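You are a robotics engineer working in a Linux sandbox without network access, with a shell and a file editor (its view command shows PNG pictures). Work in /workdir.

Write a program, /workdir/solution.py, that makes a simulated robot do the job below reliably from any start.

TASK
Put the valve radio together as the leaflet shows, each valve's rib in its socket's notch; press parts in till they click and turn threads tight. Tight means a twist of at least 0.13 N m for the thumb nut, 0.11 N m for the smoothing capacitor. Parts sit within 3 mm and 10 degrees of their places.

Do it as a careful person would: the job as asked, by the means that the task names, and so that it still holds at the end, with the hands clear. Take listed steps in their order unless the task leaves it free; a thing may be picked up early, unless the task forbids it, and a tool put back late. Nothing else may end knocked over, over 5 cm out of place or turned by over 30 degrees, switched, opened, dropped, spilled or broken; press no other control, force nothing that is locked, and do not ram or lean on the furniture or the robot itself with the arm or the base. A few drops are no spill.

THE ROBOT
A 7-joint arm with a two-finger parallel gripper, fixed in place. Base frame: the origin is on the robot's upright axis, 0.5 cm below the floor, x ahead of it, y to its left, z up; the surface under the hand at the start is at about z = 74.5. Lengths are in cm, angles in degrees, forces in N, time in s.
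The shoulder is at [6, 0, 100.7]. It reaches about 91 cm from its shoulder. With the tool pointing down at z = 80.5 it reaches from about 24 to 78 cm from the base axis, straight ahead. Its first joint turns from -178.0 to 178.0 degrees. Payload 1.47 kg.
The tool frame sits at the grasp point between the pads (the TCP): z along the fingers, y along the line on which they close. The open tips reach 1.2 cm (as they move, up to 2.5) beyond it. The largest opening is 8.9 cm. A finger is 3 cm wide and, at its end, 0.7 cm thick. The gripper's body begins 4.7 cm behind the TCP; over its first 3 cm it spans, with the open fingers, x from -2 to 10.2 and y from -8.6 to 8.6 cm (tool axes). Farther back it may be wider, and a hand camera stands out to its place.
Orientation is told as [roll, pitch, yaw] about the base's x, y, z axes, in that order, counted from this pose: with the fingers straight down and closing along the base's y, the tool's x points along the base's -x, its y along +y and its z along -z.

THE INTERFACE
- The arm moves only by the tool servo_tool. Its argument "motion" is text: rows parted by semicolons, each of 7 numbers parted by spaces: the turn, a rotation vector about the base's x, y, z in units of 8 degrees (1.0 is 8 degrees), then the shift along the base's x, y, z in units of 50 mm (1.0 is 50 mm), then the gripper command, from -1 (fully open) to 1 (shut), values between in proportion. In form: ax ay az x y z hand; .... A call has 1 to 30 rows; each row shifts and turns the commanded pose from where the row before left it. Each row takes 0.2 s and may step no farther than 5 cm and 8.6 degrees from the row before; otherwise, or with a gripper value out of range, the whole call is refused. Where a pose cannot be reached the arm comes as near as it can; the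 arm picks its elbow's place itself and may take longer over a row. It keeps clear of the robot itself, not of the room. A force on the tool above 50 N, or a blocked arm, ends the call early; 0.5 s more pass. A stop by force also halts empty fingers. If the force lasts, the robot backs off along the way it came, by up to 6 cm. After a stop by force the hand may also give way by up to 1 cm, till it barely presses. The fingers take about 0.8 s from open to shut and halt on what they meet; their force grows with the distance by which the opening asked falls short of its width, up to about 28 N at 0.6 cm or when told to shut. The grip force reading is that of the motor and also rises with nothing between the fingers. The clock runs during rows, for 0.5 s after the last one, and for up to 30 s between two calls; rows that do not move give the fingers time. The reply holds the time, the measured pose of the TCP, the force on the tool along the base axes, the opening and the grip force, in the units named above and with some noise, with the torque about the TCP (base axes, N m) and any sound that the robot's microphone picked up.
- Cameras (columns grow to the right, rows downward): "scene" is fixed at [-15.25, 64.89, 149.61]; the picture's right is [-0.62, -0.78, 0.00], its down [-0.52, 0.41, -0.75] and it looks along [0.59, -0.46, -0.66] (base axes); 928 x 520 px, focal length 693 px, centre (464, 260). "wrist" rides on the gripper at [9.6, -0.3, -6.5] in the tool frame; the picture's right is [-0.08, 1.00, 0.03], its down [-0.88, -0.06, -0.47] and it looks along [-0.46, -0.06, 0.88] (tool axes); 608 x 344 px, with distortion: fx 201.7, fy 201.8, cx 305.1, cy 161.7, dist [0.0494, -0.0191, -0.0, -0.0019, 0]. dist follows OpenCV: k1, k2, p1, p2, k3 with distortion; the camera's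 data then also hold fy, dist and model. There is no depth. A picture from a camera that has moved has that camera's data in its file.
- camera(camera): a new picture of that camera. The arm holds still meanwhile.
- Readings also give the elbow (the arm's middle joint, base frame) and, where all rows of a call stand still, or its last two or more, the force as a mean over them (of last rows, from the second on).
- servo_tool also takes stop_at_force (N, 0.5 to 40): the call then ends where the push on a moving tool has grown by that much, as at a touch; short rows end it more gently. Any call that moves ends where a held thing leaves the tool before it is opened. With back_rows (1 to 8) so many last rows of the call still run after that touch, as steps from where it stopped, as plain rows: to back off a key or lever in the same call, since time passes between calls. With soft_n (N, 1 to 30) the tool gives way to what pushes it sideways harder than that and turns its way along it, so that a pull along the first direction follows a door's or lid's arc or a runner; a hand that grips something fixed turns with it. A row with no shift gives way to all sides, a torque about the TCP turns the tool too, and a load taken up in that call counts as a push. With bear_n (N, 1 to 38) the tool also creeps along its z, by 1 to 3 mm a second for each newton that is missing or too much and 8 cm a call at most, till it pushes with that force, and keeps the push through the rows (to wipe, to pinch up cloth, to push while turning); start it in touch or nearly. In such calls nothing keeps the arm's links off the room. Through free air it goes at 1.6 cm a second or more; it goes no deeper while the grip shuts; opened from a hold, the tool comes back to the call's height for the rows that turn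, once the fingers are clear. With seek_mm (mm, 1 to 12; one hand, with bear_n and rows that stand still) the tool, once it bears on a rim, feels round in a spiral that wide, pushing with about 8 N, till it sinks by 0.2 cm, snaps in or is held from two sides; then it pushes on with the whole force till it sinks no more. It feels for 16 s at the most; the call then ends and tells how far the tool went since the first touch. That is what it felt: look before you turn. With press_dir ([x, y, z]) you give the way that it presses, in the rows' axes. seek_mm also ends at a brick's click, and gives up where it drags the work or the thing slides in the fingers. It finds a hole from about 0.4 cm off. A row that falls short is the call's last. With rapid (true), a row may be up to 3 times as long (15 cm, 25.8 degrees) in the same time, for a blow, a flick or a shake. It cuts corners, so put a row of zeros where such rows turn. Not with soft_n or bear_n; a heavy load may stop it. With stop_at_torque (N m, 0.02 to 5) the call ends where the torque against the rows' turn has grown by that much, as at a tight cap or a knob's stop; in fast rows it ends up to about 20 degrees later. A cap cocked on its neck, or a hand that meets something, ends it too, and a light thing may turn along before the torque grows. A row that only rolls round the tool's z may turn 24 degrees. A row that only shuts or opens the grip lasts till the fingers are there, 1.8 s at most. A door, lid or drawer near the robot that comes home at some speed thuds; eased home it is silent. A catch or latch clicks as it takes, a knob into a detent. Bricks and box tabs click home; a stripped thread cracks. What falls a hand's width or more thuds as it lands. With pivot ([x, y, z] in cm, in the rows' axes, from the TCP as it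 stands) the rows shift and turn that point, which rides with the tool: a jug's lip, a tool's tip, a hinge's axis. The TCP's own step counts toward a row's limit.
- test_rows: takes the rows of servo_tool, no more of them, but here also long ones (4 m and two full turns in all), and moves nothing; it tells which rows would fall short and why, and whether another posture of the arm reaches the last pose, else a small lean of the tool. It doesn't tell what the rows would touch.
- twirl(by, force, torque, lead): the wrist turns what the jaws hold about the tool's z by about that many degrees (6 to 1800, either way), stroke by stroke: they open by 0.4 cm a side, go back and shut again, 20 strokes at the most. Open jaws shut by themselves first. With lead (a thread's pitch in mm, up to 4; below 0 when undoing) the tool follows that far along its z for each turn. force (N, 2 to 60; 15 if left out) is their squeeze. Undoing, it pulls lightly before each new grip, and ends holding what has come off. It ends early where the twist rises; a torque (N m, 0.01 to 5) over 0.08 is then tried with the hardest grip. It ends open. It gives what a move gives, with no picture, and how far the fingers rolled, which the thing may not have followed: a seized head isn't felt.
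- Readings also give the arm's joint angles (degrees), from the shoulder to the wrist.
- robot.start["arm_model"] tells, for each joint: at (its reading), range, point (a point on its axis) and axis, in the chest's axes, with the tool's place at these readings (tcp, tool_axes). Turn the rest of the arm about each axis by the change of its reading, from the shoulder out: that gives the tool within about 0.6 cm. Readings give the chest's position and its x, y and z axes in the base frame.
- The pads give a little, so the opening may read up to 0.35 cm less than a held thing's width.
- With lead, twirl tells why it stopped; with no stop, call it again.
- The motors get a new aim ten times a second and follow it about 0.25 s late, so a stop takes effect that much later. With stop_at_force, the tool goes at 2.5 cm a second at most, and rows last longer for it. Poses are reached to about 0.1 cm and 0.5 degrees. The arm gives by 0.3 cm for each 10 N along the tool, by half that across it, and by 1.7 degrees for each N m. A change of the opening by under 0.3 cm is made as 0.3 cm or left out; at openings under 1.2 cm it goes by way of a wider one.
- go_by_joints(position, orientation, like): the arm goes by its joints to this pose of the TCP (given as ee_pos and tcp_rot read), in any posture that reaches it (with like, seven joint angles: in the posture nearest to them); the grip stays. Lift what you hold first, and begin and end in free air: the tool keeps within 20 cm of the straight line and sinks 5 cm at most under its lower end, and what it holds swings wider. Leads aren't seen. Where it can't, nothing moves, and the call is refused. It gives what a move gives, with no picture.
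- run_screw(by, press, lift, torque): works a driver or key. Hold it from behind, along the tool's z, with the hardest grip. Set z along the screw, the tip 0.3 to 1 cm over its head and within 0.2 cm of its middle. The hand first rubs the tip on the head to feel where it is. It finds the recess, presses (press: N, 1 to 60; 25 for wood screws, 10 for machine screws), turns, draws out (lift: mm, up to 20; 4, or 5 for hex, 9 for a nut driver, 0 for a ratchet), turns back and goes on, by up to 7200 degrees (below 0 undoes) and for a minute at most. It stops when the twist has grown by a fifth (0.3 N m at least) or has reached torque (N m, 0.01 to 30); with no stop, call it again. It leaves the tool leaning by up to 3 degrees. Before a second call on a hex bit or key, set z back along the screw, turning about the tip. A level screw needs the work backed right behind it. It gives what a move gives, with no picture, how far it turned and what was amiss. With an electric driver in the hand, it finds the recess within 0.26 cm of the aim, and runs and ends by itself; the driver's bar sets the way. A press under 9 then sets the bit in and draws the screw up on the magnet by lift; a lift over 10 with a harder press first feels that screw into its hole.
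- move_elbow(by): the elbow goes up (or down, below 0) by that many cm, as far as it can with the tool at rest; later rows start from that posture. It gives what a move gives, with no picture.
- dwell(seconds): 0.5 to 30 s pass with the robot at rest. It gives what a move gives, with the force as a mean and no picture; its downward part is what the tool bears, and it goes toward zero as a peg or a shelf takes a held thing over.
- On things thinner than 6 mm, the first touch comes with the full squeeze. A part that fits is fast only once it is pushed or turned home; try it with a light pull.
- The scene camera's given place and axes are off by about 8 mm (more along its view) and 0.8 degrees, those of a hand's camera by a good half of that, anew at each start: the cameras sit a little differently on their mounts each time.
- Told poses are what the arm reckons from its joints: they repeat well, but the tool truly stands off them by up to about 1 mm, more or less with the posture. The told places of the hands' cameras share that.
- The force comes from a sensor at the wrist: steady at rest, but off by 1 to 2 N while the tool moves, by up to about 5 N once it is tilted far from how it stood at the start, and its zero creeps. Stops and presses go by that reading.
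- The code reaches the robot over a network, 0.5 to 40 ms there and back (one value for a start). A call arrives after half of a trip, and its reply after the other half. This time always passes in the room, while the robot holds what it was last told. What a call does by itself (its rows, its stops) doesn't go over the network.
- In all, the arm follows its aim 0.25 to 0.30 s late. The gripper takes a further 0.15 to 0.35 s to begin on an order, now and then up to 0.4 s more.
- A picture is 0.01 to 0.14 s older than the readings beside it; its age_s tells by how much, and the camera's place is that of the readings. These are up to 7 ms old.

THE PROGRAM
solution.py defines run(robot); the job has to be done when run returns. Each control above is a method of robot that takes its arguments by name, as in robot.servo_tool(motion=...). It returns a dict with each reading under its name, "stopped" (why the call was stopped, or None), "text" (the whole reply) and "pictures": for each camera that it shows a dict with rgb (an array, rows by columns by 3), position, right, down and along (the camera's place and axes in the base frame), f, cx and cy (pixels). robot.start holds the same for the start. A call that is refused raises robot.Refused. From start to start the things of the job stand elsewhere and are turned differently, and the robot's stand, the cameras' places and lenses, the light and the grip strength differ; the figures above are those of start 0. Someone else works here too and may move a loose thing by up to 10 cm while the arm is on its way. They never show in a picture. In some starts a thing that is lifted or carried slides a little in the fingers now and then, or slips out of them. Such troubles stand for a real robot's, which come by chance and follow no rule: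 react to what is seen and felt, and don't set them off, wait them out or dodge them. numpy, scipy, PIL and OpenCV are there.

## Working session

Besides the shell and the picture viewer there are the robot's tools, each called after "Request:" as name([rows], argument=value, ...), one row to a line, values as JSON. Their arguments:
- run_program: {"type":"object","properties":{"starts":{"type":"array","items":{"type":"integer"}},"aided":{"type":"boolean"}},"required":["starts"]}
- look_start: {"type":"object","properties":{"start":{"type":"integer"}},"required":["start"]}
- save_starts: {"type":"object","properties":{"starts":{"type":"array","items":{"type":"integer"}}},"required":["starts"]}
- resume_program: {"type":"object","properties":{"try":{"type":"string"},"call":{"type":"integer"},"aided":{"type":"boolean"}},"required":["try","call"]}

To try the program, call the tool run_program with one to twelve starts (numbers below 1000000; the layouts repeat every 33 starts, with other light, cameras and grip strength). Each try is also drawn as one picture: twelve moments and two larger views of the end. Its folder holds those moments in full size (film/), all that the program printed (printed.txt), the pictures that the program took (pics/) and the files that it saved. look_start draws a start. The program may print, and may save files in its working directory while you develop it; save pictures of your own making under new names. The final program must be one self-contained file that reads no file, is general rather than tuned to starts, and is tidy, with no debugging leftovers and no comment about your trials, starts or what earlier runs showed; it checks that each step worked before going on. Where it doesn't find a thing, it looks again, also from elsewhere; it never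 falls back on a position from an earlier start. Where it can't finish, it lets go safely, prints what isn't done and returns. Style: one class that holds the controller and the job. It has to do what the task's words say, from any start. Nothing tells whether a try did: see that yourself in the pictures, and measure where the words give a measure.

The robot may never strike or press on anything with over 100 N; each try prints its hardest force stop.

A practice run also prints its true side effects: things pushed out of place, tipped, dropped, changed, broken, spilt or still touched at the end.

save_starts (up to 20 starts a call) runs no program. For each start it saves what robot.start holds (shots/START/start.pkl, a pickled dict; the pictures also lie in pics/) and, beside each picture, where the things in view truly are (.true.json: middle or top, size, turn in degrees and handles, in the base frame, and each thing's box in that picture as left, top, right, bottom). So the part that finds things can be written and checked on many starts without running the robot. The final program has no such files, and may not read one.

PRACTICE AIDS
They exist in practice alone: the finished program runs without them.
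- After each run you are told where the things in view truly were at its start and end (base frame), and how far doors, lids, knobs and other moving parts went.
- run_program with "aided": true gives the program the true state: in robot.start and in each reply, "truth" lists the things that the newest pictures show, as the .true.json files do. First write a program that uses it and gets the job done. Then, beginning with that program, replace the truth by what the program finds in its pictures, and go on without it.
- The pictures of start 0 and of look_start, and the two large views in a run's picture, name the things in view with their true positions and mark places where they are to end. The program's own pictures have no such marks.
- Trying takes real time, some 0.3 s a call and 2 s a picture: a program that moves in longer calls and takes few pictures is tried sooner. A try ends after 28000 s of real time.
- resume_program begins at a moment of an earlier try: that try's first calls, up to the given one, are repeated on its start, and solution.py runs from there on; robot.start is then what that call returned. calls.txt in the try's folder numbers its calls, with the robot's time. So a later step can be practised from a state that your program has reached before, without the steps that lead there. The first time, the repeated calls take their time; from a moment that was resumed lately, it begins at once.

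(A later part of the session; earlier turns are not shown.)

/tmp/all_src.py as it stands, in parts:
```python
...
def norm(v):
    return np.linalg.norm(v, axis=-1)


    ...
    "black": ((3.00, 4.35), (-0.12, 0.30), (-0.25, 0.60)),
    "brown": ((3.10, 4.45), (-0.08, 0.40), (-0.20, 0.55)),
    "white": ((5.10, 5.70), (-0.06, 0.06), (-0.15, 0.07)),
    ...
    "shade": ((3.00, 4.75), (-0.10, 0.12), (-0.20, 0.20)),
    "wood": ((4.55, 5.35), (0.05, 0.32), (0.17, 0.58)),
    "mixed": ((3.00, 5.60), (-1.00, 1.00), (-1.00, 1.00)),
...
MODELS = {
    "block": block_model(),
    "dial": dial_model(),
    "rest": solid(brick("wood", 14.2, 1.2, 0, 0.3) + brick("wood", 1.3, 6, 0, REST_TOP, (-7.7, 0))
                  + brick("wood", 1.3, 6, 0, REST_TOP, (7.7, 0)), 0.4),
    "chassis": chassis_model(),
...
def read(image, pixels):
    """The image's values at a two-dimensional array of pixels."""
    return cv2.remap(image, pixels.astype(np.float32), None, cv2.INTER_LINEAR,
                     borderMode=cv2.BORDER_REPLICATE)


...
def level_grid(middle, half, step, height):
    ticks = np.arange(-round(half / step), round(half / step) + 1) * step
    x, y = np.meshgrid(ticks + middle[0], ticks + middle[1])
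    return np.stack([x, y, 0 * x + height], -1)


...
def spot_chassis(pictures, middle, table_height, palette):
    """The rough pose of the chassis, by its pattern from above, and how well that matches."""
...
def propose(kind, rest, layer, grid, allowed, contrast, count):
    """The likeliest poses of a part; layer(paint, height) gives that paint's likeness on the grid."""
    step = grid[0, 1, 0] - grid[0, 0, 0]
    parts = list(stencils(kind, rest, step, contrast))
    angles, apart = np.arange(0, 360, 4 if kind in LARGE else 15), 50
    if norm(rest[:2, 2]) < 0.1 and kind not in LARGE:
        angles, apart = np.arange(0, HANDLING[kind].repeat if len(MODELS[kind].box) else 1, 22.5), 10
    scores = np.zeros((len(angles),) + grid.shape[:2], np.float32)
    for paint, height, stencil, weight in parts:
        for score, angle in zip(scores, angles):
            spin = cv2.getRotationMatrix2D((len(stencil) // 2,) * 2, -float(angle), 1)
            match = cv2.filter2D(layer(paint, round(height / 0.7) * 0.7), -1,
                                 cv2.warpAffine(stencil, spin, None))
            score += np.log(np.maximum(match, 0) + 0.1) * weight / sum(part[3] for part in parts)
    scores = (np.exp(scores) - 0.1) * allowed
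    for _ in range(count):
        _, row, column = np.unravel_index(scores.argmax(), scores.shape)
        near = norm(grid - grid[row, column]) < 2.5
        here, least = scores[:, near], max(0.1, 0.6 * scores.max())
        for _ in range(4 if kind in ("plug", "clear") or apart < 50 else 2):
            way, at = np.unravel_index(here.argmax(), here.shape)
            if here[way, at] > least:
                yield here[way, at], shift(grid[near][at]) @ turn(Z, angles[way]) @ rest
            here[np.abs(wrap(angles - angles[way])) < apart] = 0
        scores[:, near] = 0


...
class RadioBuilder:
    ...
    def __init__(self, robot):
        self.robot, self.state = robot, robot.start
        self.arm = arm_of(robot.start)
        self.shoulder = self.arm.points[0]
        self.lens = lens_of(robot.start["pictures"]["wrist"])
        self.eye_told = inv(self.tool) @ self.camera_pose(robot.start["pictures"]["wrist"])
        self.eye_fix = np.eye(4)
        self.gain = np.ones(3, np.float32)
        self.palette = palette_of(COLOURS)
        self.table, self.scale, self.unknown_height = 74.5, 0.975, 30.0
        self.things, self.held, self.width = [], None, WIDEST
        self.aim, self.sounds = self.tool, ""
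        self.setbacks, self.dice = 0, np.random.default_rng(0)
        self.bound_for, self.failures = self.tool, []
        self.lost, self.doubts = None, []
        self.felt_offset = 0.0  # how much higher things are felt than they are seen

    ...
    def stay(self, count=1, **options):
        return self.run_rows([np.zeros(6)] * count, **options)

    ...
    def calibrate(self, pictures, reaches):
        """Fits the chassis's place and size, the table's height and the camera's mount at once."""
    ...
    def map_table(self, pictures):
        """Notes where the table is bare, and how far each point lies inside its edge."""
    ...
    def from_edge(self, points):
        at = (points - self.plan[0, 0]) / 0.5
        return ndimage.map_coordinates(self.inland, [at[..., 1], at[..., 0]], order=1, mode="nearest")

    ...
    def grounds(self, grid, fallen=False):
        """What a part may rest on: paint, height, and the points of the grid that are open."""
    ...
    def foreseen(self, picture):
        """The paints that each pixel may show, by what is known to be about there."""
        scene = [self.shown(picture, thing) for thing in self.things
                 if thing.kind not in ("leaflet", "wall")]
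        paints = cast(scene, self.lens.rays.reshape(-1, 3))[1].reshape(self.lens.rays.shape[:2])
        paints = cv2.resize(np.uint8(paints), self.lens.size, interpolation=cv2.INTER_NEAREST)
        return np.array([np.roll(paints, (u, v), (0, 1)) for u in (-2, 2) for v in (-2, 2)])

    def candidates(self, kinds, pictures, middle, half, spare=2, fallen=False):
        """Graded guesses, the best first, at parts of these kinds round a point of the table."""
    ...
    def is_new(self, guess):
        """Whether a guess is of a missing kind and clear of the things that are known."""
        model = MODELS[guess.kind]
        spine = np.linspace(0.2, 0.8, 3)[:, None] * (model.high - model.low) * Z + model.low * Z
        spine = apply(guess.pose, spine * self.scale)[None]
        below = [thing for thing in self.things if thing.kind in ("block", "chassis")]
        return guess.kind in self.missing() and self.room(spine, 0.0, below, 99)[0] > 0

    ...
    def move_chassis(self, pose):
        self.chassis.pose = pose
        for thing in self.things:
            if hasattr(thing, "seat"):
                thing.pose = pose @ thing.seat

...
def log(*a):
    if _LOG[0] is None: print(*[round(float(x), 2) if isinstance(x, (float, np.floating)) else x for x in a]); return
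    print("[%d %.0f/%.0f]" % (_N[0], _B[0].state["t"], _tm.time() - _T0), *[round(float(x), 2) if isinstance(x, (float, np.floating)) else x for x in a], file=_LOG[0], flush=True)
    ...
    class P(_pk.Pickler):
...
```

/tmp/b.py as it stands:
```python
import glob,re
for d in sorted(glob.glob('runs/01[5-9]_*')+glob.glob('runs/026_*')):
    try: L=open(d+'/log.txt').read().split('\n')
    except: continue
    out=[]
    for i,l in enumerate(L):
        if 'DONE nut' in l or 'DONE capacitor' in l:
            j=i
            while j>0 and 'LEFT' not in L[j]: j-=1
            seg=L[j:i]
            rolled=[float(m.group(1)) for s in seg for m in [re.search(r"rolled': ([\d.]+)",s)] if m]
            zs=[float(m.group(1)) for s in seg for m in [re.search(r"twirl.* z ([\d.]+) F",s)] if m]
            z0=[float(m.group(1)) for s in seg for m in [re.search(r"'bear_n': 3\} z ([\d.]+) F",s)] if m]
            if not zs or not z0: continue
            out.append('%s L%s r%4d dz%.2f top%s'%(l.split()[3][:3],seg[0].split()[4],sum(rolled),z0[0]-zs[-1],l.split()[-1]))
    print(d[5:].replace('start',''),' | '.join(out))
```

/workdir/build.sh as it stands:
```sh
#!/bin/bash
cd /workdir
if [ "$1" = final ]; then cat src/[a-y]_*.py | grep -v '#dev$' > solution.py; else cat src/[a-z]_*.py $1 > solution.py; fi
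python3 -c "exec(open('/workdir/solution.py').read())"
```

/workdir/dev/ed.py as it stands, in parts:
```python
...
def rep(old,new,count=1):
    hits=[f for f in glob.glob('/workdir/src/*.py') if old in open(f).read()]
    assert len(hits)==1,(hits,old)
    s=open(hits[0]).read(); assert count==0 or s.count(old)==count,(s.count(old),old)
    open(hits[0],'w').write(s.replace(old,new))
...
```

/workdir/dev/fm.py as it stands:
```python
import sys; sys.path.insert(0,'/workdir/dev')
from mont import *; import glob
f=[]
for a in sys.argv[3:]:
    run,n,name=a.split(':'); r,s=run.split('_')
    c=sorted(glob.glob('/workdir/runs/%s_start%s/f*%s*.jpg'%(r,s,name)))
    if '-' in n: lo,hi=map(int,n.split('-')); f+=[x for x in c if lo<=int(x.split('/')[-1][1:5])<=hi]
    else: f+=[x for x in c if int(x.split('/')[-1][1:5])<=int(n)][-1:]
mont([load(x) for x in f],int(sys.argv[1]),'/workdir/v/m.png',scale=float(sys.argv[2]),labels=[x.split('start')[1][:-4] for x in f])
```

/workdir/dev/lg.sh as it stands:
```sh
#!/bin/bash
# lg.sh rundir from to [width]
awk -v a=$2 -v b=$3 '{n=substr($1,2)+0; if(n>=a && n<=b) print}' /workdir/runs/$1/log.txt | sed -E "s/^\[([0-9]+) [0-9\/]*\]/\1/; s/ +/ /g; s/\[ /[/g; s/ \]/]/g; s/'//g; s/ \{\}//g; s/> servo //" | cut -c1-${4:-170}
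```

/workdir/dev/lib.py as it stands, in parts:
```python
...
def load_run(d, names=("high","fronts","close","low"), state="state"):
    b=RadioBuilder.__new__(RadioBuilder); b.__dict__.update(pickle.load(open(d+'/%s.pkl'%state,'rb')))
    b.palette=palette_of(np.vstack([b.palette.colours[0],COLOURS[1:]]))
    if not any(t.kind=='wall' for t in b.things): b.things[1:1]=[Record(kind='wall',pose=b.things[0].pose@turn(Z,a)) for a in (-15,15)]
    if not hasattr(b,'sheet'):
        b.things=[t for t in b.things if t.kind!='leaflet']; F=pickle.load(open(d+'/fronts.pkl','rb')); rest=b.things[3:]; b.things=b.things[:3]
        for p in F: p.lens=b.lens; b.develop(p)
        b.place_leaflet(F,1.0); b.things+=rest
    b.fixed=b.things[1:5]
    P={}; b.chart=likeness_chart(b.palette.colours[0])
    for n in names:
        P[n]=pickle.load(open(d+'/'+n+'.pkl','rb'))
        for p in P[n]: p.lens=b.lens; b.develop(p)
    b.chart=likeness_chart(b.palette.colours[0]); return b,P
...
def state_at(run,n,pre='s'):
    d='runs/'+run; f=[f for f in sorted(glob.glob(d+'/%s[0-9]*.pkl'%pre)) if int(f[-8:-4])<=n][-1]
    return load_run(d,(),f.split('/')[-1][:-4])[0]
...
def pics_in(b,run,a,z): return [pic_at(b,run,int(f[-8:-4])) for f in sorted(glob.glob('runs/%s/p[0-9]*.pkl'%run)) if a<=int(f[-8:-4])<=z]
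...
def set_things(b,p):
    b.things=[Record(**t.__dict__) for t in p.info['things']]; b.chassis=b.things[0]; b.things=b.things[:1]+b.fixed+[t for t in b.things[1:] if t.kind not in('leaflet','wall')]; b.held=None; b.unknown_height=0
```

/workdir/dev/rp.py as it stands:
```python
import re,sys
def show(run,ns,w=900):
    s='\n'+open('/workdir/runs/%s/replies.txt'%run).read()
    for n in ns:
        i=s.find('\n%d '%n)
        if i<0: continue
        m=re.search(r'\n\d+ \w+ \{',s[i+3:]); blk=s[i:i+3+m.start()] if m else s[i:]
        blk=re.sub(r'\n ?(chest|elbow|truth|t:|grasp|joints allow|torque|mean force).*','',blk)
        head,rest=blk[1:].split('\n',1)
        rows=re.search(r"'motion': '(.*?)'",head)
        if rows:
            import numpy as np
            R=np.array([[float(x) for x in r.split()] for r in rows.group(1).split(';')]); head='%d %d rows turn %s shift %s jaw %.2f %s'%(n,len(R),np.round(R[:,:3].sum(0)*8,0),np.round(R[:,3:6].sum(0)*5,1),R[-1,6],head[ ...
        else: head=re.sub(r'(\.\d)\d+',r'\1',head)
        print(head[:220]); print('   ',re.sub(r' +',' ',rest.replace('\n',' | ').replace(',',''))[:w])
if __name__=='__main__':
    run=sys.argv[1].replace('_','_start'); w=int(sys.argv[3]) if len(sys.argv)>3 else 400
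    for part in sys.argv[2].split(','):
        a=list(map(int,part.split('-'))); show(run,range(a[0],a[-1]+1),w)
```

```bash
cd /workdir && cat src/i_handle.py; cat dev/ed.py
```

```text
    def rib_scores(self, valve, picture):
        """For each turn of a valve by 3 degrees: how clearly a picture shows a white rib between
        dark flanks there. It is -1 for the sides that the picture doesn't show."""
        marks = [turn(Z, angle)[:3, 1] * -radius + z * Z for z in (1.3, 1.55, 1.8)
                 for angle, radius in ((0, 1.5), (-30, 1.2), (30, 1.2))]
        points = np.array([apply(valve.pose @ spin @ grow(self.scale), marks)
                           for spin in turn(Z, np.arange(0, 360, 3))])
        colours, shown = sample(picture, picture.image, points)
        white, left, right = colours.min(2).reshape(-1, 3, 3).mean(1).T
        seen = apply(inv(picture.pose), points[:, 0])
        outward = unit((points[:, 0] - valve.pose[:3, 3]) * (1, 1, 0))
        sight = unit(picture.pose[:3, 3] - points[:, 0])
        shown = shown.all(1) & (cast(self.around(picture, valve), seen)[0] > 1) & (lean(sight) > 17)
        shown &= np.sum(outward * unit(sight * (1, 1, 0)), 1) > 0.72
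        scores = ndimage.gaussian_filter1d(white, 1, mode="wrap") / (np.maximum(left, right) + 15)
        return np.where(shown, scores, -1)

    def find_rib(self, valve):
        """Turns a standing valve's pose to match its rib; tells whether any side showed the rib."""
        scores = np.max([self.rib_scores(valve, picture) for picture in valve.pictures], 0)
        bearings = heading(-valve.pose[:3, 1]) + np.arange(0, 360, 3)
        while scores.max() < 1.8 and scores.min() < 0:
            bearing = bearings[ndimage.gaussian_filter1d(1.0 * (scores < 0), 7, mode="wrap").argmax()]
            picture = self.look_at(valve.pose[:3, 3] + 2 * Z, 16, bearing, 38)
            tried = np.where(np.abs(wrap(bearings - bearing)) < 25, 0, -1)
            scores = np.max([scores, tried, self.rib_scores(valve, picture)], 0)
        log("rib", scores.max(), (scores > 0).mean())  #dev
        valve.pose = valve.pose @ turn(Z, 3 * scores.argmax())
        return scores.max() > 1.45

    def read_dial(self, dial):
        """Turns the dial's pose to match its print, whose red pointer is left of the middle."""
        tries = [self.refine(Record(kind="dial", pose=dial.pose @ shift(x * X)), dial.pictures)
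                 for x in (-1, 0, 1)]
        dial.pose = max(tries, key=lambda seen: seen.grade).pose
        grid = level_grid((0, 0), 1.8, 0.05, 0.5)
        face = plan_view(dial.pictures, [picture.image for picture in dial.pictures],
                         apply(dial.pose, grid * self.scale))[0].mean(0)
        red = -ndimage.gaussian_filter1d(face[:, 0] - face[:, 1], 3, order=2)
        pointer = grid[0, red.argmax(), 0]
        log("pointer", pointer, red.max(), [round(float(t.grade), 2) for t in tries])  #dev
        if not 0.45 < abs(pointer) < 1.15:
            raise RuntimeError("the dial's pointer was not seen")
        dial.pose = dial.pose @ turn(Z, 180 * (pointer > 0))
        if abs(dial.pose[2, 3] - self.table - REST_TOP) < 0.5:
            self.forget(*self.loose("rest"))
            self.things.append(Record(kind="rest", pose=shift(-REST_TOP * Z) @ dial.pose))

    def loose(self, kind):
        parts = [thing for thing in self.things if thing.kind == kind and not hasattr(thing, "seat")]
        return sorted(parts, key=lambda p: (lean(p.pose[:3, 2]) > 20, distance(p.pose, self.tool)))

    def forget(self, *gone):
        self.things = [thing for thing in self.things if not any(thing is other for other in gone)]

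    def look_round(self, middle):
        """Takes stock anew near a point, where something is not as it was."""
        middle = np.r_[middle[:2], self.table]
        along = heading(self.chassis.pose[:3, 0])
        pictures = self.looks((middle + 7 * turn(Z, bearing)[:3, 0], 26, bearing, 8)
                              for bearing in along + np.array([30, 150, 270]))
        for thing in [thing for kind in set(KIT) for thing in self.loose(kind)]:
            if norm(self.middle(thing) - middle) < 18:
                seen = self.refine(thing, pictures, (4, 3, 2))
                if seen.views > 1 and seen.grade < 0.15:
                    log("forget", thing.kind, seen.grade)  #dev
                    self.forget(thing)
        self.take_stock(pictures, middle, 24)

    def locate(self, kind):
        """A loose part of a kind, freshly seen from near by; it is searched for if it has gone."""
        for offset in (-11, 11, -5):
            if not self.loose(kind):
                self.survey(offset)
            for part in self.loose(kind)[:1]:
                found = self.close_look(part)
                if found:
                    self.things.append(found)
                    return found
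                self.look_round(self.middle(part))
        raise LookupError(f"the {kind} was not found")

    def move_chassis(self, pose):
        self.chassis.pose = pose
        for thing in self.things:
            if hasattr(thing, "seat"):
                thing.pose = pose @ thing.seat

    def fix_chassis(self, pictures, reaches=(6, 3, 2)):
        """Corrects the chassis's pose by pictures; tells whether they show it about there."""
        seen = self.refine(self.chassis, pictures, reaches, (1, 1, 0.01, 0.01, 0.01, 2))
        log("chassis", seen.grade, seen.support, (seen.pose - self.chassis.pose)[:2, 3], turn_between(self.chassis.pose, seen.pose)[2]); keep_fit("chassis", seen)  #dev
        if seen.support > 0.35:
            self.move_chassis(seen.pose)
        return seen.support > 0.35

    def check_chassis(self):
        """Looks whether the chassis is where it was, and finds it anew if it isn't."""
        middle = self.middle(self.chassis)
        if not self.fix_chassis([self.look_at(middle, 30)]):
            pictures = [self.look_at(middle, 40, bearing, 15) for bearing in (0, 120, 240)]
            score, pose = spot_chassis(pictures, self.shoulder, self.table, self.palette)
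            if score > 0.35:
                self.move_chassis(pose)
                self.fix_chassis([self.develop(picture) for picture in pictures], (6, 4, 3, 2))

    # ---- choosing grips

    def grips(self, width, height, spin, slant=0.0, bite=0.0, aside=0.0, costs=0.0):
        """Poses of the tool in a part's frame. The pads pinch it at a height on its axis, with a
        bite beyond that point; the tool is spun round the axis and slants away from it."""
        back = np.multiply.outer(tip(width * self.scale) - bite, Z)
        poses = (turn(Z, spin) @ shift(np.multiply.outer(height, self.scale * Z)) @ turn(Y, slant)
                 @ DOWN @ shift(np.multiply.outer(aside, X) - back))
        return Record(width=width * self.scale, poses=poses, costs=costs + np.zeros(len(poses)))

    def top_grips(self, part):
        """The grips that suit mounting a part. A valve's rib is to face the camera."""
        form = HANDLING[part.kind]
        if part.kind == "fuse":
            return self.end_grips(part, (0,), (0.1, -0.1), (0,))
        if part.kind == "dial":
            spin, bite, aside = combos((0, 180), (0, -0.45), range(-9, 10, 3))
            return self.grips(form.width, form.tips, spin, 0, bite, aside, abs(aside) - 6 * bite)
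        if part.kind in VALVES:
            spin = np.arange(40.0, 141, 10)
            return self.grips(form.width, form.tips, spin, costs=((spin - 90) / 60) ** 2)
        width = 1.12 if part.kind == "plug" else form.width
        return self.grips(width, form.tips, np.arange(0.0, 360, form.repeat))

    def end_grips(self, part, slants, bites, asides):
        """The grips that take a lying part by its two ends."""
        spin, slant, bite, aside = combos((0, 180), slants, bites, asides)
        costs = 4 * (bite.max() - bite) + 2 * aside ** 2
        grips = self.grips(MODELS[part.kind].length, 0, spin, slant, bite, aside, costs)
        level = shift(self.middle(part)) @ turn(Z, heading(part.pose[:3, 2]) + 90)
        grips.poses = inv(part.pose) @ level @ grips.poses
        return grips

    def side_grips(self, part, slants, shares=(0,)):
        """The grips that take a part as it rests, at these slants to its axis, and by these
        shares of its length off the usual place."""
        form, lying = HANDLING[part.kind], 20 < lean(part.pose[:3, 2]) < 160
        rolls = (0, -8, 8, -16, 16, -22, 22) if lying else range(0, 360, 15)
        if part.kind == "can":
            rolls = (0,) if lying else range(0, 360, 90)
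        roll, slant, flip, share, bite, aside = combos(
            rolls, slants, (-1, 1), shares, (0.3, 0.5, 0.75, 1.0, 1.3), np.arange(-3, 4) * 0.4)
        spin = lying * heading(part.pose[2, :2]) + roll + 90 * (1 - flip)
        height = form.side + share * MODELS[part.kind].length
        costs = 1.5 / np.minimum(bite, 1.5 - abs(aside)) + lying * (roll / 12) ** 2 + 5 * abs(share)
        return self.grips(form.width, height, spin, slant * flip, bite, aside, costs)

    def handle_grips(self, width, spins):
        """The grips on the plug's handle that just keep clear of its disc."""
        spin, slant, aside = combos(spins, range(-56, 57, 8), np.arange(-0.6, 0.65, 0.05))
        sine, cosine = np.sin(np.radians(slant)), np.cos(np.radians(slant))
        bite = (0.9 * self.scale - 1.5 * np.abs(sine) + aside * sine) / cosine
        costs = np.where(bite > -0.55, np.exp(-2 * bite) + np.abs(aside), np.inf)
        return self.grips(width, 2.8, spin, slant, bite, aside, costs)

    def seats(self, kind, place):
        """The poses that a part may have in its place on the chassis."""
        poses = (self.chassis.pose @ shift(np.multiply(place, self.scale))
                 @ turn(Z, np.arange(0, 360, HANDLING[kind].repeat)))
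        costs = np.zeros(len(poses))
        if kind == "fuse":
            way, roll = combos((0, 1), (0, -10, 10, -20, 20, -30, 30))
            poses = poses[way.astype(int)] @ turn(Z, 90) @ turn(X, 90) @ turn(Z, roll)
            costs = np.abs(roll) / 10
        return Record(poses=poses, costs=costs, floor=0.0, room=-0.1)

    def free_spots(self, part, stance):
        """Poses in which a part rests, tilted as in a stance, on open table within easy reach."""
        spots = self.plan[::5, ::5].reshape(-1, 3)
        reach = norm((spots - self.shoulder)[:, :2])
        keep = (self.from_edge(spots) > 6) & (reach > 32) & (reach < 66)
        keep &= self.grounds(spots[None])[0][2][0]
        spots, reach = spots[keep], reach[keep]
        room = self.room(spots[:, None] + 1.5 * Z, 0.0, [part], 99)
        sheet = box_gap(apply(inv(self.sheet), spots + 10 * Z), (23, 33, 0))
        faults = [(8 - room) / 2, (np.abs(reach - 48) - 8) / 6, (12 - self.from_edge(spots)) / 5,
                  (18 - sheet) / 5]
        costs = norm(spots - self.middle(part)) / 30 + np.maximum(faults, 0).sum(0)
        costs[room < 3.5] = np.inf
        at, angle = combos(np.argsort(costs)[:80], range(0, 360, 20)).astype(int)
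        stance = shift(-stance[:3, 3]) @ stance
        points = apply(stance, MODELS[part.kind].points * self.scale)
        rest = shift([*-points.mean(0)[:2], -points[:, 2].min()]) @ stance
        return Record(poses=shift(spots[at]) @ turn(Z, angle) @ rest, costs=costs[at],
                      floor=0.0, room=0.35)

    def rightings(self, part):
        """Grips and goals, the best first, that stand a part up where it is easily taken."""
        tilt = lean(part.pose[:3, 2])
        if part.kind == "plug":
            block = self.loose("block")[0]
            place = np.multiply((*BLOCK_HOLES["plug"], BLOCK_TOP - 0.85), self.scale)
            hole = Record(poses=block.pose @ shift(place) @ turn(Z, np.arange(0, 360, 10)),
                          costs=np.zeros(36), floor=BLOCK_TOP * self.scale, room=0.0)
            yield self.handle_grips(1.12, (0, 180)), hole
            if tilt < 60:
                yield self.handle_grips(2.15, (90, 270)), hole
            for way in (-34, 34):
                yield self.side_grips(part, range(55, 100, 7)), self.free_spots(part, turn(X, way))
        elif tilt > 150:
            yield self.side_grips(part, range(115, 151, 7)), self.free_spots(part, turn(X, 90))
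            yield self.side_grips(part, range(135, 171, 7)), self.free_spots(part, turn(X, 110))
        elif part.kind not in ("fuse", "dial"):
            slants = (0, 7, 15, 30, 45) if tilt < 20 else range(30, 66, 7)
            yield self.side_grips(part, slants), self.free_spots(part, np.eye(4))
            if part.kind in ("nut", "knob"):
                tipped = turned(part.pose, unit(np.cross(part.pose[:3, 2], Z)), tilt - 34)
                yield self.side_grips(part, range(50, 86, 7)), self.free_spots(part, tipped)

    def plan_detour(self, part, margins):
        """A plan for standing a part up, or else for laying it where that can be done."""
        spots, open_ = self.free_spots(part, part.pose), part.kind == "fuse"
        for grips, goals in self.rightings(part):
            plan = self.plan_transfer(part, grips, goals, margins)
            if plan:
                return plan
            costs = self.grip_costs(part, grips, goals)
            if costs.min() < np.inf and not np.any(open_):
                poses = spots.poses @ grips.poses[costs.argmin()]
                joints, reached = inverse(self.arm, poses @ shift(-4 * Z))
                open_ = reached & (strain(joints) < 0.5) & (self.arm_room(joints) > 3)
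                open_ &= self.hand_room(poses, grips.width + 2, [part], 9) > 1.5
        spots.costs += np.where(open_, 0, 20)
        choices = [self.side_grips(part, range(50, 141, 10))]
        if abs(part.pose[2, 2]) < 0.3:
            asides = np.linspace(-1, 1, 9) * {"nut": 1.8, "knob": 1.8, "fuse": 1.4}.get(part.kind, 1)
            choices.append(self.end_grips(part, range(-60, 61, 10), (0, 0.3, 0.7, 1), asides))
        if self.setbacks or margins != MARGINS[0]:
            choices.append(self.side_grips(part, range(0, 181, 15), (0, -0.3, -0.15, 0.15)))
        plans = (self.plan_transfer(part, grips, spots, margins) for grips in choices)
        return next(filter(None, plans), None)

    def grip_costs(self, part, grips, goals):
        """The grips' costs, by how the tool leans and clears the ground at the part and the goals."""
        open_, shut = (hand_balls(grips.width + margin, self.eye[:3, 3]) for margin in (1.4, 0))
        balls, costs = np.concatenate([open_, shut - (0, 0, 0, 0.1)]), grips.costs
        balls[balls[:, 3] > 1.2, 3] += 0.3
        for pose, floor in ((part.pose, 0.12), (goals.poses[0], goals.floor + 0.05)):
            tools = pose @ grips.poses
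            lowest = (tools[:, 2, :3] @ balls[:, :3].T + tools[:, 2, 3:] - balls[:, 3]).min(1)
            tilt = lean(-tools[:, :3, 2])
            costs = np.where((lowest > self.table + floor) & (tilt < 72), costs + (tilt / 55) ** 2, np.inf)
        return costs

    def grip_room(self, part, width, poses):
        """The room for the open hand at poses round a part, and on its way there."""
        return np.min([self.hand_room(way, width, [part], 9)
                       for way in (poses, poses @ shift(-3 * Z))], 0)

    def plan_transfer(self, part, grips, goals, margins, most_roll=180.0):
        """A grip with which the part can be taken from where it is and left at one of the goals."""
        best, costs = None, self.grip_costs(part, grips, goals)
        cradled = part.kind == "fuse" and part.pose[2, 3] > self.table + BLOCK_TOP
        spare, least = margins[0], min(margins[1], -0.1 if cradled else 1)
        taking, leaving = (functools.partial(self.grip_room, part, grips.width + margin)
                           for margin in (spare, 0.9))
        for _ in range(10):
            take = self.choose(part.pose @ grips.poses, costs, taking, least, least + 1, 4)
            if take is None or (best and take.cost > best.cost - 0.5):
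                break
            grip = grips.poses[take.index]
            leave = self.choose(goals.poses @ grip, goals.costs, leaving, goals.room, 1.5, 4, most_roll)
            if leave and (best is None or take.cost + leave.cost < best.cost):
                best = Record(take=take, leave=leave, cost=take.cost + leave.cost, grip=grip,
                              width=grips.width, spare=spare, floor=goals.floor,
                              goal=goals.poses[leave.index])
            costs[norm(turn_between(grip, grips.poses)) < 7] = np.inf
        if best: log("plan", part.kind, best.cost, "lean", lean(-best.take.pose[:3, 2]), lean(-best.leave.pose[:3, 2]), "to", best.goal[:3, 3], lean(best.goal[:3, 2]))  #dev
        return best

    # ---- taking and putting down

    def open_to(self, width):
        self.held, self.width = None, min(width, WIDEST)
        self.stay()

    def rise(self, height):
        self.glide(shift(height * Z) @ self.aim, step=1.5)

    def feel_to(self, goal, force, step=0.12):
        """Moves slowly towards a pose till something is touched; gives the way that is left."""
        self.run_rows(self.rows_through([goal], step), stop_at_force=force)
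        return distance(goal, self.tool)

    def lower_to(self, goal, force, beyond=0.4):
        """Lowers the tool till it touches; gives how far above a pose that is."""
        self.feel_to(shift((self.felt_offset - beyond) * Z) @ goal, force)
        return (self.tool - goal)[2, 3] - self.felt_offset

    def take(self, part, plan):
        """Grips a part and lifts it, after a last look to see that it is still there."""
        self.open_to(plan.width + plan.spare)
        points = apply(inv(plan.grip), MODELS[part.kind].points * self.scale)
        depth = tip(self.width) - points[np.abs(points[:, 0]) < 2, 2].min(initial=0.4)
        back = shift(-np.clip(depth + 1.0, 3, 5) * Z)
        self.travel(plan.take.pose @ back, plan.take.joints)
        self.stay()
        picture = self.snap()
        seen = self.refine(part, [picture], (5, 3, 2), (0.3, 0.3, 0.01, 0.01, 0.01, 2))
        sight = unit(self.middle(part) - picture.pose[:3, 3])
        aside = norm(np.cross(self.middle(seen) - self.middle(part), sight))
        log("last look", seen.grade, (self.middle(seen) - self.middle(part))[:2]); keep_fit("last", seen)  #dev
        ray = apply(inv(picture.pose), [self.middle(part)])
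        hidden = cast(self.around(picture, part)[:-1], ray)[0][0] < 1
        hidden |= part.kind == "clear" and abs(sight @ part.pose[:3, 2]) > 0.9
        if not hidden and (seen.grade < 0.15 / (1 + self.setbacks) or aside > 0.5):
            raise RuntimeError(f"the {part.kind} has been moved")
        if self.feel_to(plan.take.pose, 6.0, 0.4) > 0.35:
            raise RuntimeError(f"the fingers met something beside the {part.kind}")
        self.stay(jaw=1.0)
        self.held, part.grip, part.width = part, inv(self.tool) @ part.pose, plan.width
        part.grip[1, 3] = inv(plan.grip)[1, 3]
        part.way_back = Record(goal=part.pose, leave=plan.take, floor=0.0)
        self.rise(3)
        self.check_grip()

    def check_grip(self):
        if abs(self.state["opening"] + 0.1 - self.held.width) > 0.4:
            raise RuntimeError(f"the {self.held.kind} is not in the fingers as it should be")

    def see_grip(self, picture):
        """Corrects by a picture how the held part sits in the fingers, in which it may have slid."""
        part, pads = self.held, self.tool @ shift(1.5 * Z)
        part.pose = self.tool @ part.grip
        firm, slid = (self.refine(part, [picture], reaches, np.multiply((1, 0.02, 1, 0.2, 12, 0.2), play), pads)
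                      for reaches, play in (((3, 2), 0.03), ((16, 10, 5, 3, 2), 0.4)))
        log("in hand", part.kind, firm.support, slid.support, (inv(self.tool) @ slid.pose - part.grip)[:3, 3], turn_between(part.grip, inv(self.tool) @ slid.pose)); keep_fit("hand", slid)  #dev
        clear = slid.support > max(1.5 * firm.support, 0.45) and part.kind != "fuse"
        if clear and distance(slid.pose, part.pose) > 0.3:
            log("SLID")  #dev
            part.pose = slid.pose
        if part.kind in VALVES:
            kind, part.kind = part.kind, "rib"
            seen = self.refine(part, [picture], (7, 5, 3, 2), (0.01,) * 5 + (12,), part.pose)
            log("rib turn", seen.support, turn_between(part.pose, seen.pose)); keep_fit("rib", seen)  #dev
            part.kind, part.pose = kind, seen.pose
        part.grip = inv(self.tool) @ part.pose

    def let_go(self, part, margin):
        self.open_to(part.width + margin)
        self.glide(self.aim @ shift(-4.5 * Z), step=1.5)

    def put_down(self, part, plan, height=7.0):
        """Leaves the held part at the plan's goal, on the table or in the block's hole."""
        goal = plan.goal @ inv(part.grip)
        self.travel(shift(height * Z) @ goal, plan.leave.joints)
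        self.check_grip()
        if self.feel_to(shift(1.4 * Z) @ goal, 5, 0.45) > 1.2:
            self.lost = plan.goal[:3, 3]
            raise RuntimeError(f"something is in the way of the {part.kind}")
        left = self.lower_to(goal, 2.5, 0.7)
        for offset in (0.12, -0.12, 0.24, -0.24, 0.36, -0.36) * bool(plan.floor):
            log("hole", left)  #dev
            if left < 0.45:
                break
            aim = shift(offset * plan.goal[:3, 0]) @ goal
            self.glide(shift(0.4 * Z) @ self.aim, shift((left + 0.4) * Z) @ aim, step=0.3)
            left = self.lower_to(aim, 2.5)
        log("put down", left)  #dev
        part.pose = self.tool @ part.grip
        self.let_go(part, 1.4)

import glob
def rep(old,new,count=1):
    hits=[f for f in glob.glob('/workdir/src/*.py') if old in open(f).read()]
    assert len(hits)==1,(hits,old)
    s=open(hits[0]).read(); assert count==0 or s.count(old)==count,(s.count(old),old)
    open(hits[0],'w').write(s.replace(old,new))
def fn(name,new):
    """replace a def (function or method) by new text"""
    import re
    hits=[]
    for f in glob.glob('/workdir/src/[a-y]*.py'):
        s=open(f).read(); m=re.search(r'^( *)def %s\('%name,s,re.M)
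        if m: hits.append((f,s,m))
    assert len(hits)==1,(name,len(hits))
    f,s,m=hits[0]; ind=len(m.group(1))
    e=re.search(r'\n+(?= {0,%d}\S)|\s*\Z'%ind,s[m.end():])
    end=m.end()+e.start()
    if new.strip(): s=s[:m.start()]+new.strip('\n')+s[end:]
    else: s=s[:m.start()]+s[m.end()+e.end():]
    open(f,'w').write(s)
```

```bash
cd /workdir && cat > /tmp/e.py <<'E'
exec(open('/workdir/dev/ed.py').read())
rep('"wood": ((4.55, 5.35), (0.05, 0.32), (0.17, 0.58))','"wood": ((4.5, 5.40), (0.04, 0.33), (0.07, 0.58))'.replace('4.5,','4.50,'))
rep('"brown": ((3.10, 4.45), (-0.08, 0.40), (-0.20, 0.55))','"brown": ((3.10, 4.45), (-0.08, 0.40), (-0.20, 0.65))')
rep("    scores = (np.exp(scores) - 0.1) * allowed\n","    for score in scores:\n        score[:] = (np.exp(score) - 0.1) * allowed\n")
rep('''        """Whether a guess is of a missing kind and clear of the things that are known."""
        model = MODELS[guess.kind]
''','''        """Whether a guess is of a missing kind, and clear of the things that are known and of
        what only looks like a part: the table's bright edge, or where the fingers found nothing."""
        model, middle = MODELS[guess.kind], self.middle(guess)
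        if guess.kind == "fuse" and self.from_edge(middle[None])[0] < 1.8:
            return False
        if sum(norm(middle - place) < 1 for place in self.blanks) > 1:
            return False
''')
rep("        self.lost, self.doubts = None, []\n","        self.lost, self.blanks, self.doubts = None, [], []\n")
rep('''        self.stay(jaw=1.0)
''','''        self.stay(jaw=1.0)
        if self.state["opening"] < 0.6:
            self.blanks.append(self.middle(part))
''')
E
python3 /tmp/e.py; sed -i "s/    b.fixed=b.things\[1:5\]/    b.fixed=b.things[1:5]; b.blanks=[]/" dev/lib.py
cat > /tmp/mem.py <<'E'
exec(open('/workdir/dev/lib.py').read())
import resource,tracemalloc
def M(s): print(s,resource.getrusage(0).ru_maxrss//1000,'MB',[x//10**6 for x in tracemalloc.get_traced_memory()],round(time.process_time(),1)); tracemalloc.reset_peak()
tracemalloc.start(); M('import')
run='028_start204'; b=state_at(run,990,'t'); M('state'); P=pics_in(b,run,950,994); set_things(b,P[-1]); 
print(b.from_edge(np.array([[11.03,78.33,0],[13.32,58.99,0],[12.48,66.16,0],[14.69,58,0],[26.08,81.79,0],[15.96,52.8,0]])))
M('start')
b.map_table(P); M('map')
b.grounds(level_grid(b.chassis.pose[:3,3],64,.3,b.table),True); M('grounds')
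b.foreseen(P[7]); M('foreseen')
for kinds in (['block','dial'],['fuse','nut','red','plug']):
    c=b.candidates(kinds,P,b.chassis.pose[:3,3],64,2,True); M(kinds); print([(g.kind,round(float(g.grade),2),b.middle(g).round()) for g in c[:4]])
b,Q=load_run('runs/'+run,('high','fronts','close')); M('load')
spot_chassis(Q['high'],b.shoulder,b.table,b.palette); M('spot'); b.calibrate(Q['high']+Q['fronts']+Q['close'],(14,3)); M('cal')
E
python3 /tmp/mem.py
```

```text
import 82 MB [0, 0] 0.5
state 202 MB [26, 76] 1.8
[ 0.03 -0.14  0.69  1.13  0.64  1.35]
start 202 MB [86, 91] 2.3
map 202 MB [86, 102] 2.4
grounds 243 MB [86, 145] 3.9
foreseen 243 MB [86, 109] 3.9
['block', 'dial'] 336 MB [89, 241] 38.8
[('block', 0.84, array([ 46., -12.,  74.])), ('block', 0.66, array([ 46., -12.,  74.])), ('dial', 0.5, array([50., 15., 75.])), ('dial', 0.49, array([50., 14., 75.]))]
['fuse', 'nut', 'red', 'plug'] 336 MB [90, 210] 78.1
[('nut', 0.52, array([ 63., -28.,  74.])), ('fuse', 0.22, array([ 63., -27.,  74.])), ('fuse', 0.21, array([ 63., -27.,  74.])), ('fuse', 0.27, array([ 40., -14.,  74.]))]
load 342 MB [134, 210] 79.6
spot 342 MB [134, 160] 80.7
calibrate 0.84 [ 0.    0.    0.    0.   -0.    0.    0.    0.    0.01 -0.   -0.  ] [0.03 0.03 0.17 0.3  0.01 0.1  0.15 0.2  0.2  0.23 0.23]
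cal 342 MB [134, 169] 81.5
```

```bash
cd /workdir && dev/lg.sh 028_start203 855 905 130 | grep -v '>' | head -24; dev/lg.sh 028_start122 104 135 130 | head; python3 dev/rp.py 028_122 110-113 150; rm -f v/m.png; python3 dev/fm.py 4 1 028_203:868-880:chassis 028_122:105-113:grey
```

```text
860 look nut [(0.43, 0.63, 0)] [27.14 -41.89 74.] 
860 plan nut 1.62 lean 0.0 0.01 to [39.48 13.56 81.17] 0.01
864 last look 0.91 [-0. 0.02]
871 in hand nut 0.59 0.71 [0.08 0. -0.15] [-0. -5.65 -0.]
871 chassis 0.13 0.33 [0.28 -0.05] 0.27
872 TROUBLE the chassis is not where it was [(mount, 1962), (insert, 1941), (lead_in, 1834)]
877 put down -0.01
882 chassis 0.48 0.86 [0.02 0.01] 0.06
890 look nut [(0.69, 0.77, 0)] [51.98 20.3 74.] 
890 plan nut 3.04 lean 0.0 0.01 to [39.48 13.57 81.16] 0.01
894 last look 0.73 [0.01 0.01]
901 in hand nut 0.9 0.91 [0.02 0. -0.04] [-0. -0.75 0.]
901 chassis 0.3 0.69 [0.04 -0.05] 0.06
903 LEFT nut 0.4 of 0.9
905 {bear_n: 3} z 84.23 F [0.2 -1.2 3.] T [-0.06 0.17 -0.25] open 1.96
106 look grey [(0.7, 0.82, 87)] [53.23 51.11 74.77] 
106 plan grey 7.45 lean 22.93 65.0 to [63.5 -9.37 73.54] 0.0
110 last look 0.64 [-0. 0.02]
113 TROUBLE the grey is not in the fingers as it should be [(mount, 1962), (insert, 1935), (make_ready, 1818), (take, 1741), (chec
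119 chassis 0.6 0.89 [-0.01 0.02] -0.01
134 look grey [(0.71, 0.82, 88)] [45.94 55.59 74.77] 
134 stock grey 0.82 [45.94 55.59 74.77] 88.53
111 8 rows turn [ 0. -0. -0.] shift [-0.6  1.  -2.9] jaw 0.12 , 'stop_at_force': 6.0} 
    ee_pos: [53.62 50.41 76.81] | tcp_rot: [-0.1 -23.0 119.9] | force: [-0.1 -0.1 0.4] | opening: 3.93 | joint angles: [39.6 55.9 1.5 68.7 26.7 54.1 84.9]
112 1 rows turn [0. 0. 0.] shift [0. 0. 0.] jaw 1.00 } 
    ee_pos: [53.62 50.41 76.81] | tcp_rot: [-0.1 -23.0 119.9] | force: [-0.2 0.0 0.4] | opening: 0.0 | joint angles: [39.6 55.9 1.5 68.7 26.7 54.1 84.9]
113 3 rows turn [0. 0. 0.] shift [0. 0. 3.] jaw 1.00 } 
    ee_pos: [53.62 50.32 79.82] | tcp_rot: [-0.1 -23.0 119.9] | force: [-0.4 0.0 0.3] | opening: 0.0 | joint angles: [39.6 52.9 1.2 68.9 26.2 56.7 86.1]
```

View /workdir/v/m.png

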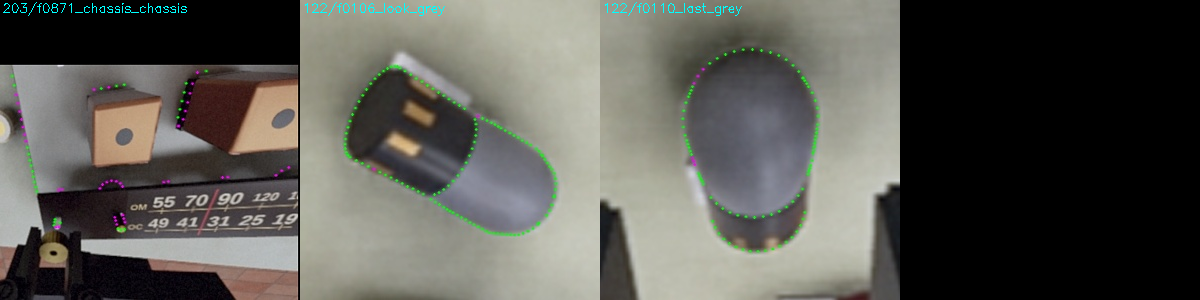

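```bash
cd /workdir && cat > /tmp/c.py <<'E'
import re,glob,collections,numpy as np
D=collections.defaultdict(list)
for d in sorted(glob.glob('runs/02[68]*')+glob.glob('runs/01[6-7]*')):
    L=open(d+'/log.txt').read().split('\n'); kind=None
    for l in L:
        m=re.match(r'\[(\d+) .*?\] in hand (\w+)',l)
        if m: kind=m.group(2); n=m.group(1)
        m=re.match(r'\[(\d+) .*?\] chassis (\S+) (\S+) \[\s*(\S+)\s+(\S+)\s*\] (\S+)',l)
        if m and kind and m.group(1)==n:
            D[kind].append((float(m.group(3)),np.hypot(float(m.group(4)),float(m.group(5))),abs(float(m.group(6))),d[5:].replace('start','')+':'+n))
for k,v in D.items():
    a=np.array([x[:3] for x in v]); o=np.argsort(a[:,0])[:3]; p=np.argsort(-a[:,1])[:3]
    print(k,len(v),'support med %.2f'%np.median(a[:,0]),a[o,0],'shift med %.2f'%np.median(a[:,1]),[(round(float(a[i,1]),2),float(a[i,2]),v[i][3]) for i in p])
E
python3 /tmp/c.py; grep -c "after seek" runs/02[68]*/log.txt | grep -v ':0'
```

```text
grey 91 support med 0.85 [0.75 0.75 0.76] shift med 0.03 [(0.24, 0.11, '017_51:208'), (0.15, 0.11, '017_51:133'), (0.07, 0.07, '028_206:174')]
red 44 support med 0.84 [0.74 0.75 0.77] shift med 0.02 [(0.06, 0.03, '017_48:265'), (0.06, 0.03, '017_51:282'), (0.06, 0.03, '028_203:259')]
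gold 44 support med 0.84 [0.76 0.76 0.77] shift med 0.02 [(0.08, 0.04, '016_33:362'), (0.05, 0.05, '016_44:385'), (0.05, 0.0, '017_52:339')]
clear 43 support med 0.82 [0.73 0.74 0.75] shift med 0.03 [(0.1, 0.02, '017_51:415'), (0.09, 0.2, '016_43:571'), (0.07, 0.21, '028_153:451')]
shield 86 support med 0.80 [0.66 0.67 0.69] shift med 0.03 [(0.1, 0.04, '016_39:455'), (0.09, 0.01, '016_33:538'), (0.09, 0.07, '016_39:505')]
can 89 support med 0.79 [0.66 0.67 0.67] shift med 0.02 [(0.08, 0.07, '026_153:627'), (0.08, 0.0, '028_200:605'), (0.07, 0.02, '028_200:553')]
capacitor 43 support med 0.78 [0.68 0.68 0.68] shift med 0.03 [(0.11, 0.01, '026_123:845'), (0.06, 0.05, '026_113:680'), (0.05, 0.19, '016_43:862')]
fuse 50 support med 0.66 [0.57 0.58 0.59] shift med 0.03 [(0.22, 0.29, '017_46:792'), (0.21, 0.26, '017_51:791'), (0.13, 0.08, '028_207:663')]
plug 40 support med 0.71 [0.58 0.6  0.61] shift med 0.03 [(0.11, 0.16, '028_207:702'), (0.09, 0.0, '016_33:937'), (0.07, 0.05, '026_69:834')]
dial 40 support med 0.77 [0.61 0.68 0.68] shift med 0.03 [(0.08, 0.02, '017_55:861'), (0.08, 0.16, '017_51:918'), (0.07, 0.03, '026_197:972')]
nut 80 support med 0.70 [0.27 0.33 0.56] shift med 0.04 [(0.52, 1.26, '016_42:1084'), (0.28, 0.27, '028_203:871'), (0.18, 0.09, '017_51:1071')]
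knob 78 support med 0.78 [0.51 0.56 0.58] shift med 0.04 [(0.17, 0.1, '017_55:1031'), (0.17, 0.01, '017_55:1070'), (0.12, 0.45, '026_153:981')]
runs/026_start113/log.txt:1
runs/026_start116/log.txt:2
runs/026_start123/log.txt:2
runs/026_start131/log.txt:1
runs/026_start141/log.txt:1
runs/026_start153/log.txt:3
runs/026_start160/log.txt:3
runs/026_start189/log.txt:1
runs/026_start197/log.txt:6
runs/026_start69/log.txt:1
runs/028_start122/log.txt:3
runs/028_start148/log.txt:2
runs/028_start201/log.txt:2
runs/028_start202/log.txt:2
runs/028_start203/log.txt:1
runs/028_start205/log.txt:1
runs/028_start206/log.txt:1
runs/028_start207/log.txt:2
```

```bash
cd /workdir && cat > /tmp/e.py <<'E'
exec(open('/workdir/dev/ed.py').read())
rep('''        if seen.support > 0.35:
            self.move_chassis(seen.pose)
        return seen.support > 0.35''','''        if seen.support > 0.45:
            self.move_chassis(seen.pose)
        return seen.support > 0.45''')
E
python3 /tmp/e.py; ./build.sh; python3 /tmp/b.py 2>/dev/null | tail -14; du -sh runs | tail -1
```

```text
019_63 cap L0.47 r 742 dz0.44 top-0.0 | nut L0.84 r1780 dz0.47 top-0.01
019_64 nut L0.35 r1765 dz0.52 top-0.03
026_113 cap L0.38 r 826 dz0.44 top-0.01
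026_116 cap L0.54 r 948 dz0.50 top-0.06 | nut L0.38 r1896 dz0.51 top-0.06 | nut L0.46 r1877 dz0.55 top-0.07
026_122 cap L0.45 r1073 dz0.62 top-0.04 | nut L0.41 r2435 dz0.58 top-0.06 | nut L0.41 r1224 dz0.54 top0.17
026_123 cap L0.48 r 887 dz0.49 top-0.0 | nut L0.45 r1896 dz0.59 top-0.01 | nut L0.52 r1896 dz0.51 top-0.01
026_131 cap L0.45 r1053 dz0.49 top-0.04 | nut L0.25 r1732 dz0.34 top-0.09 | nut L0.27 r1732 dz0.39 top-0.08
026_141 cap L0.5 r 722 dz0.32 top0.01 | nut L0.87 r1677 dz0.37 top0.03 | nut L0.61 r1671 dz0.61 top-0.0
026_148 
026_153 cap L0.49 r 887 dz0.58 top-0.01 | nut L0.46 r2109 dz0.58 top-0.09 | nut L0.49 r 691 dz0.50 top0.27
026_160 cap L0.43 r 763 dz0.46 top-0.04 | nut L0.42 r2227 dz0.51 top-0.07 | nut L0.89 r2331 dz0.62 top-0.04
026_189 cap L0.5 r 887 dz0.58 top-0.02 | nut L0.39 r1896 dz0.54 top-0.03 | nut L0.44 r1896 dz0.57 top-0.04
026_197 cap L0.48 r1054 dz0.53 top-0.06 | nut L0.27 r1733 dz0.48 top-0.08 | nut L0.3 r1760 dz0.55 top-0.1
026_69 cap L0.41 r 866 dz0.27 top-0.03 | nut L0.4 r2415 dz0.59 top-0.08 | nut L0.44 r2449 dz0.61 top-0.08
33G	runs
```

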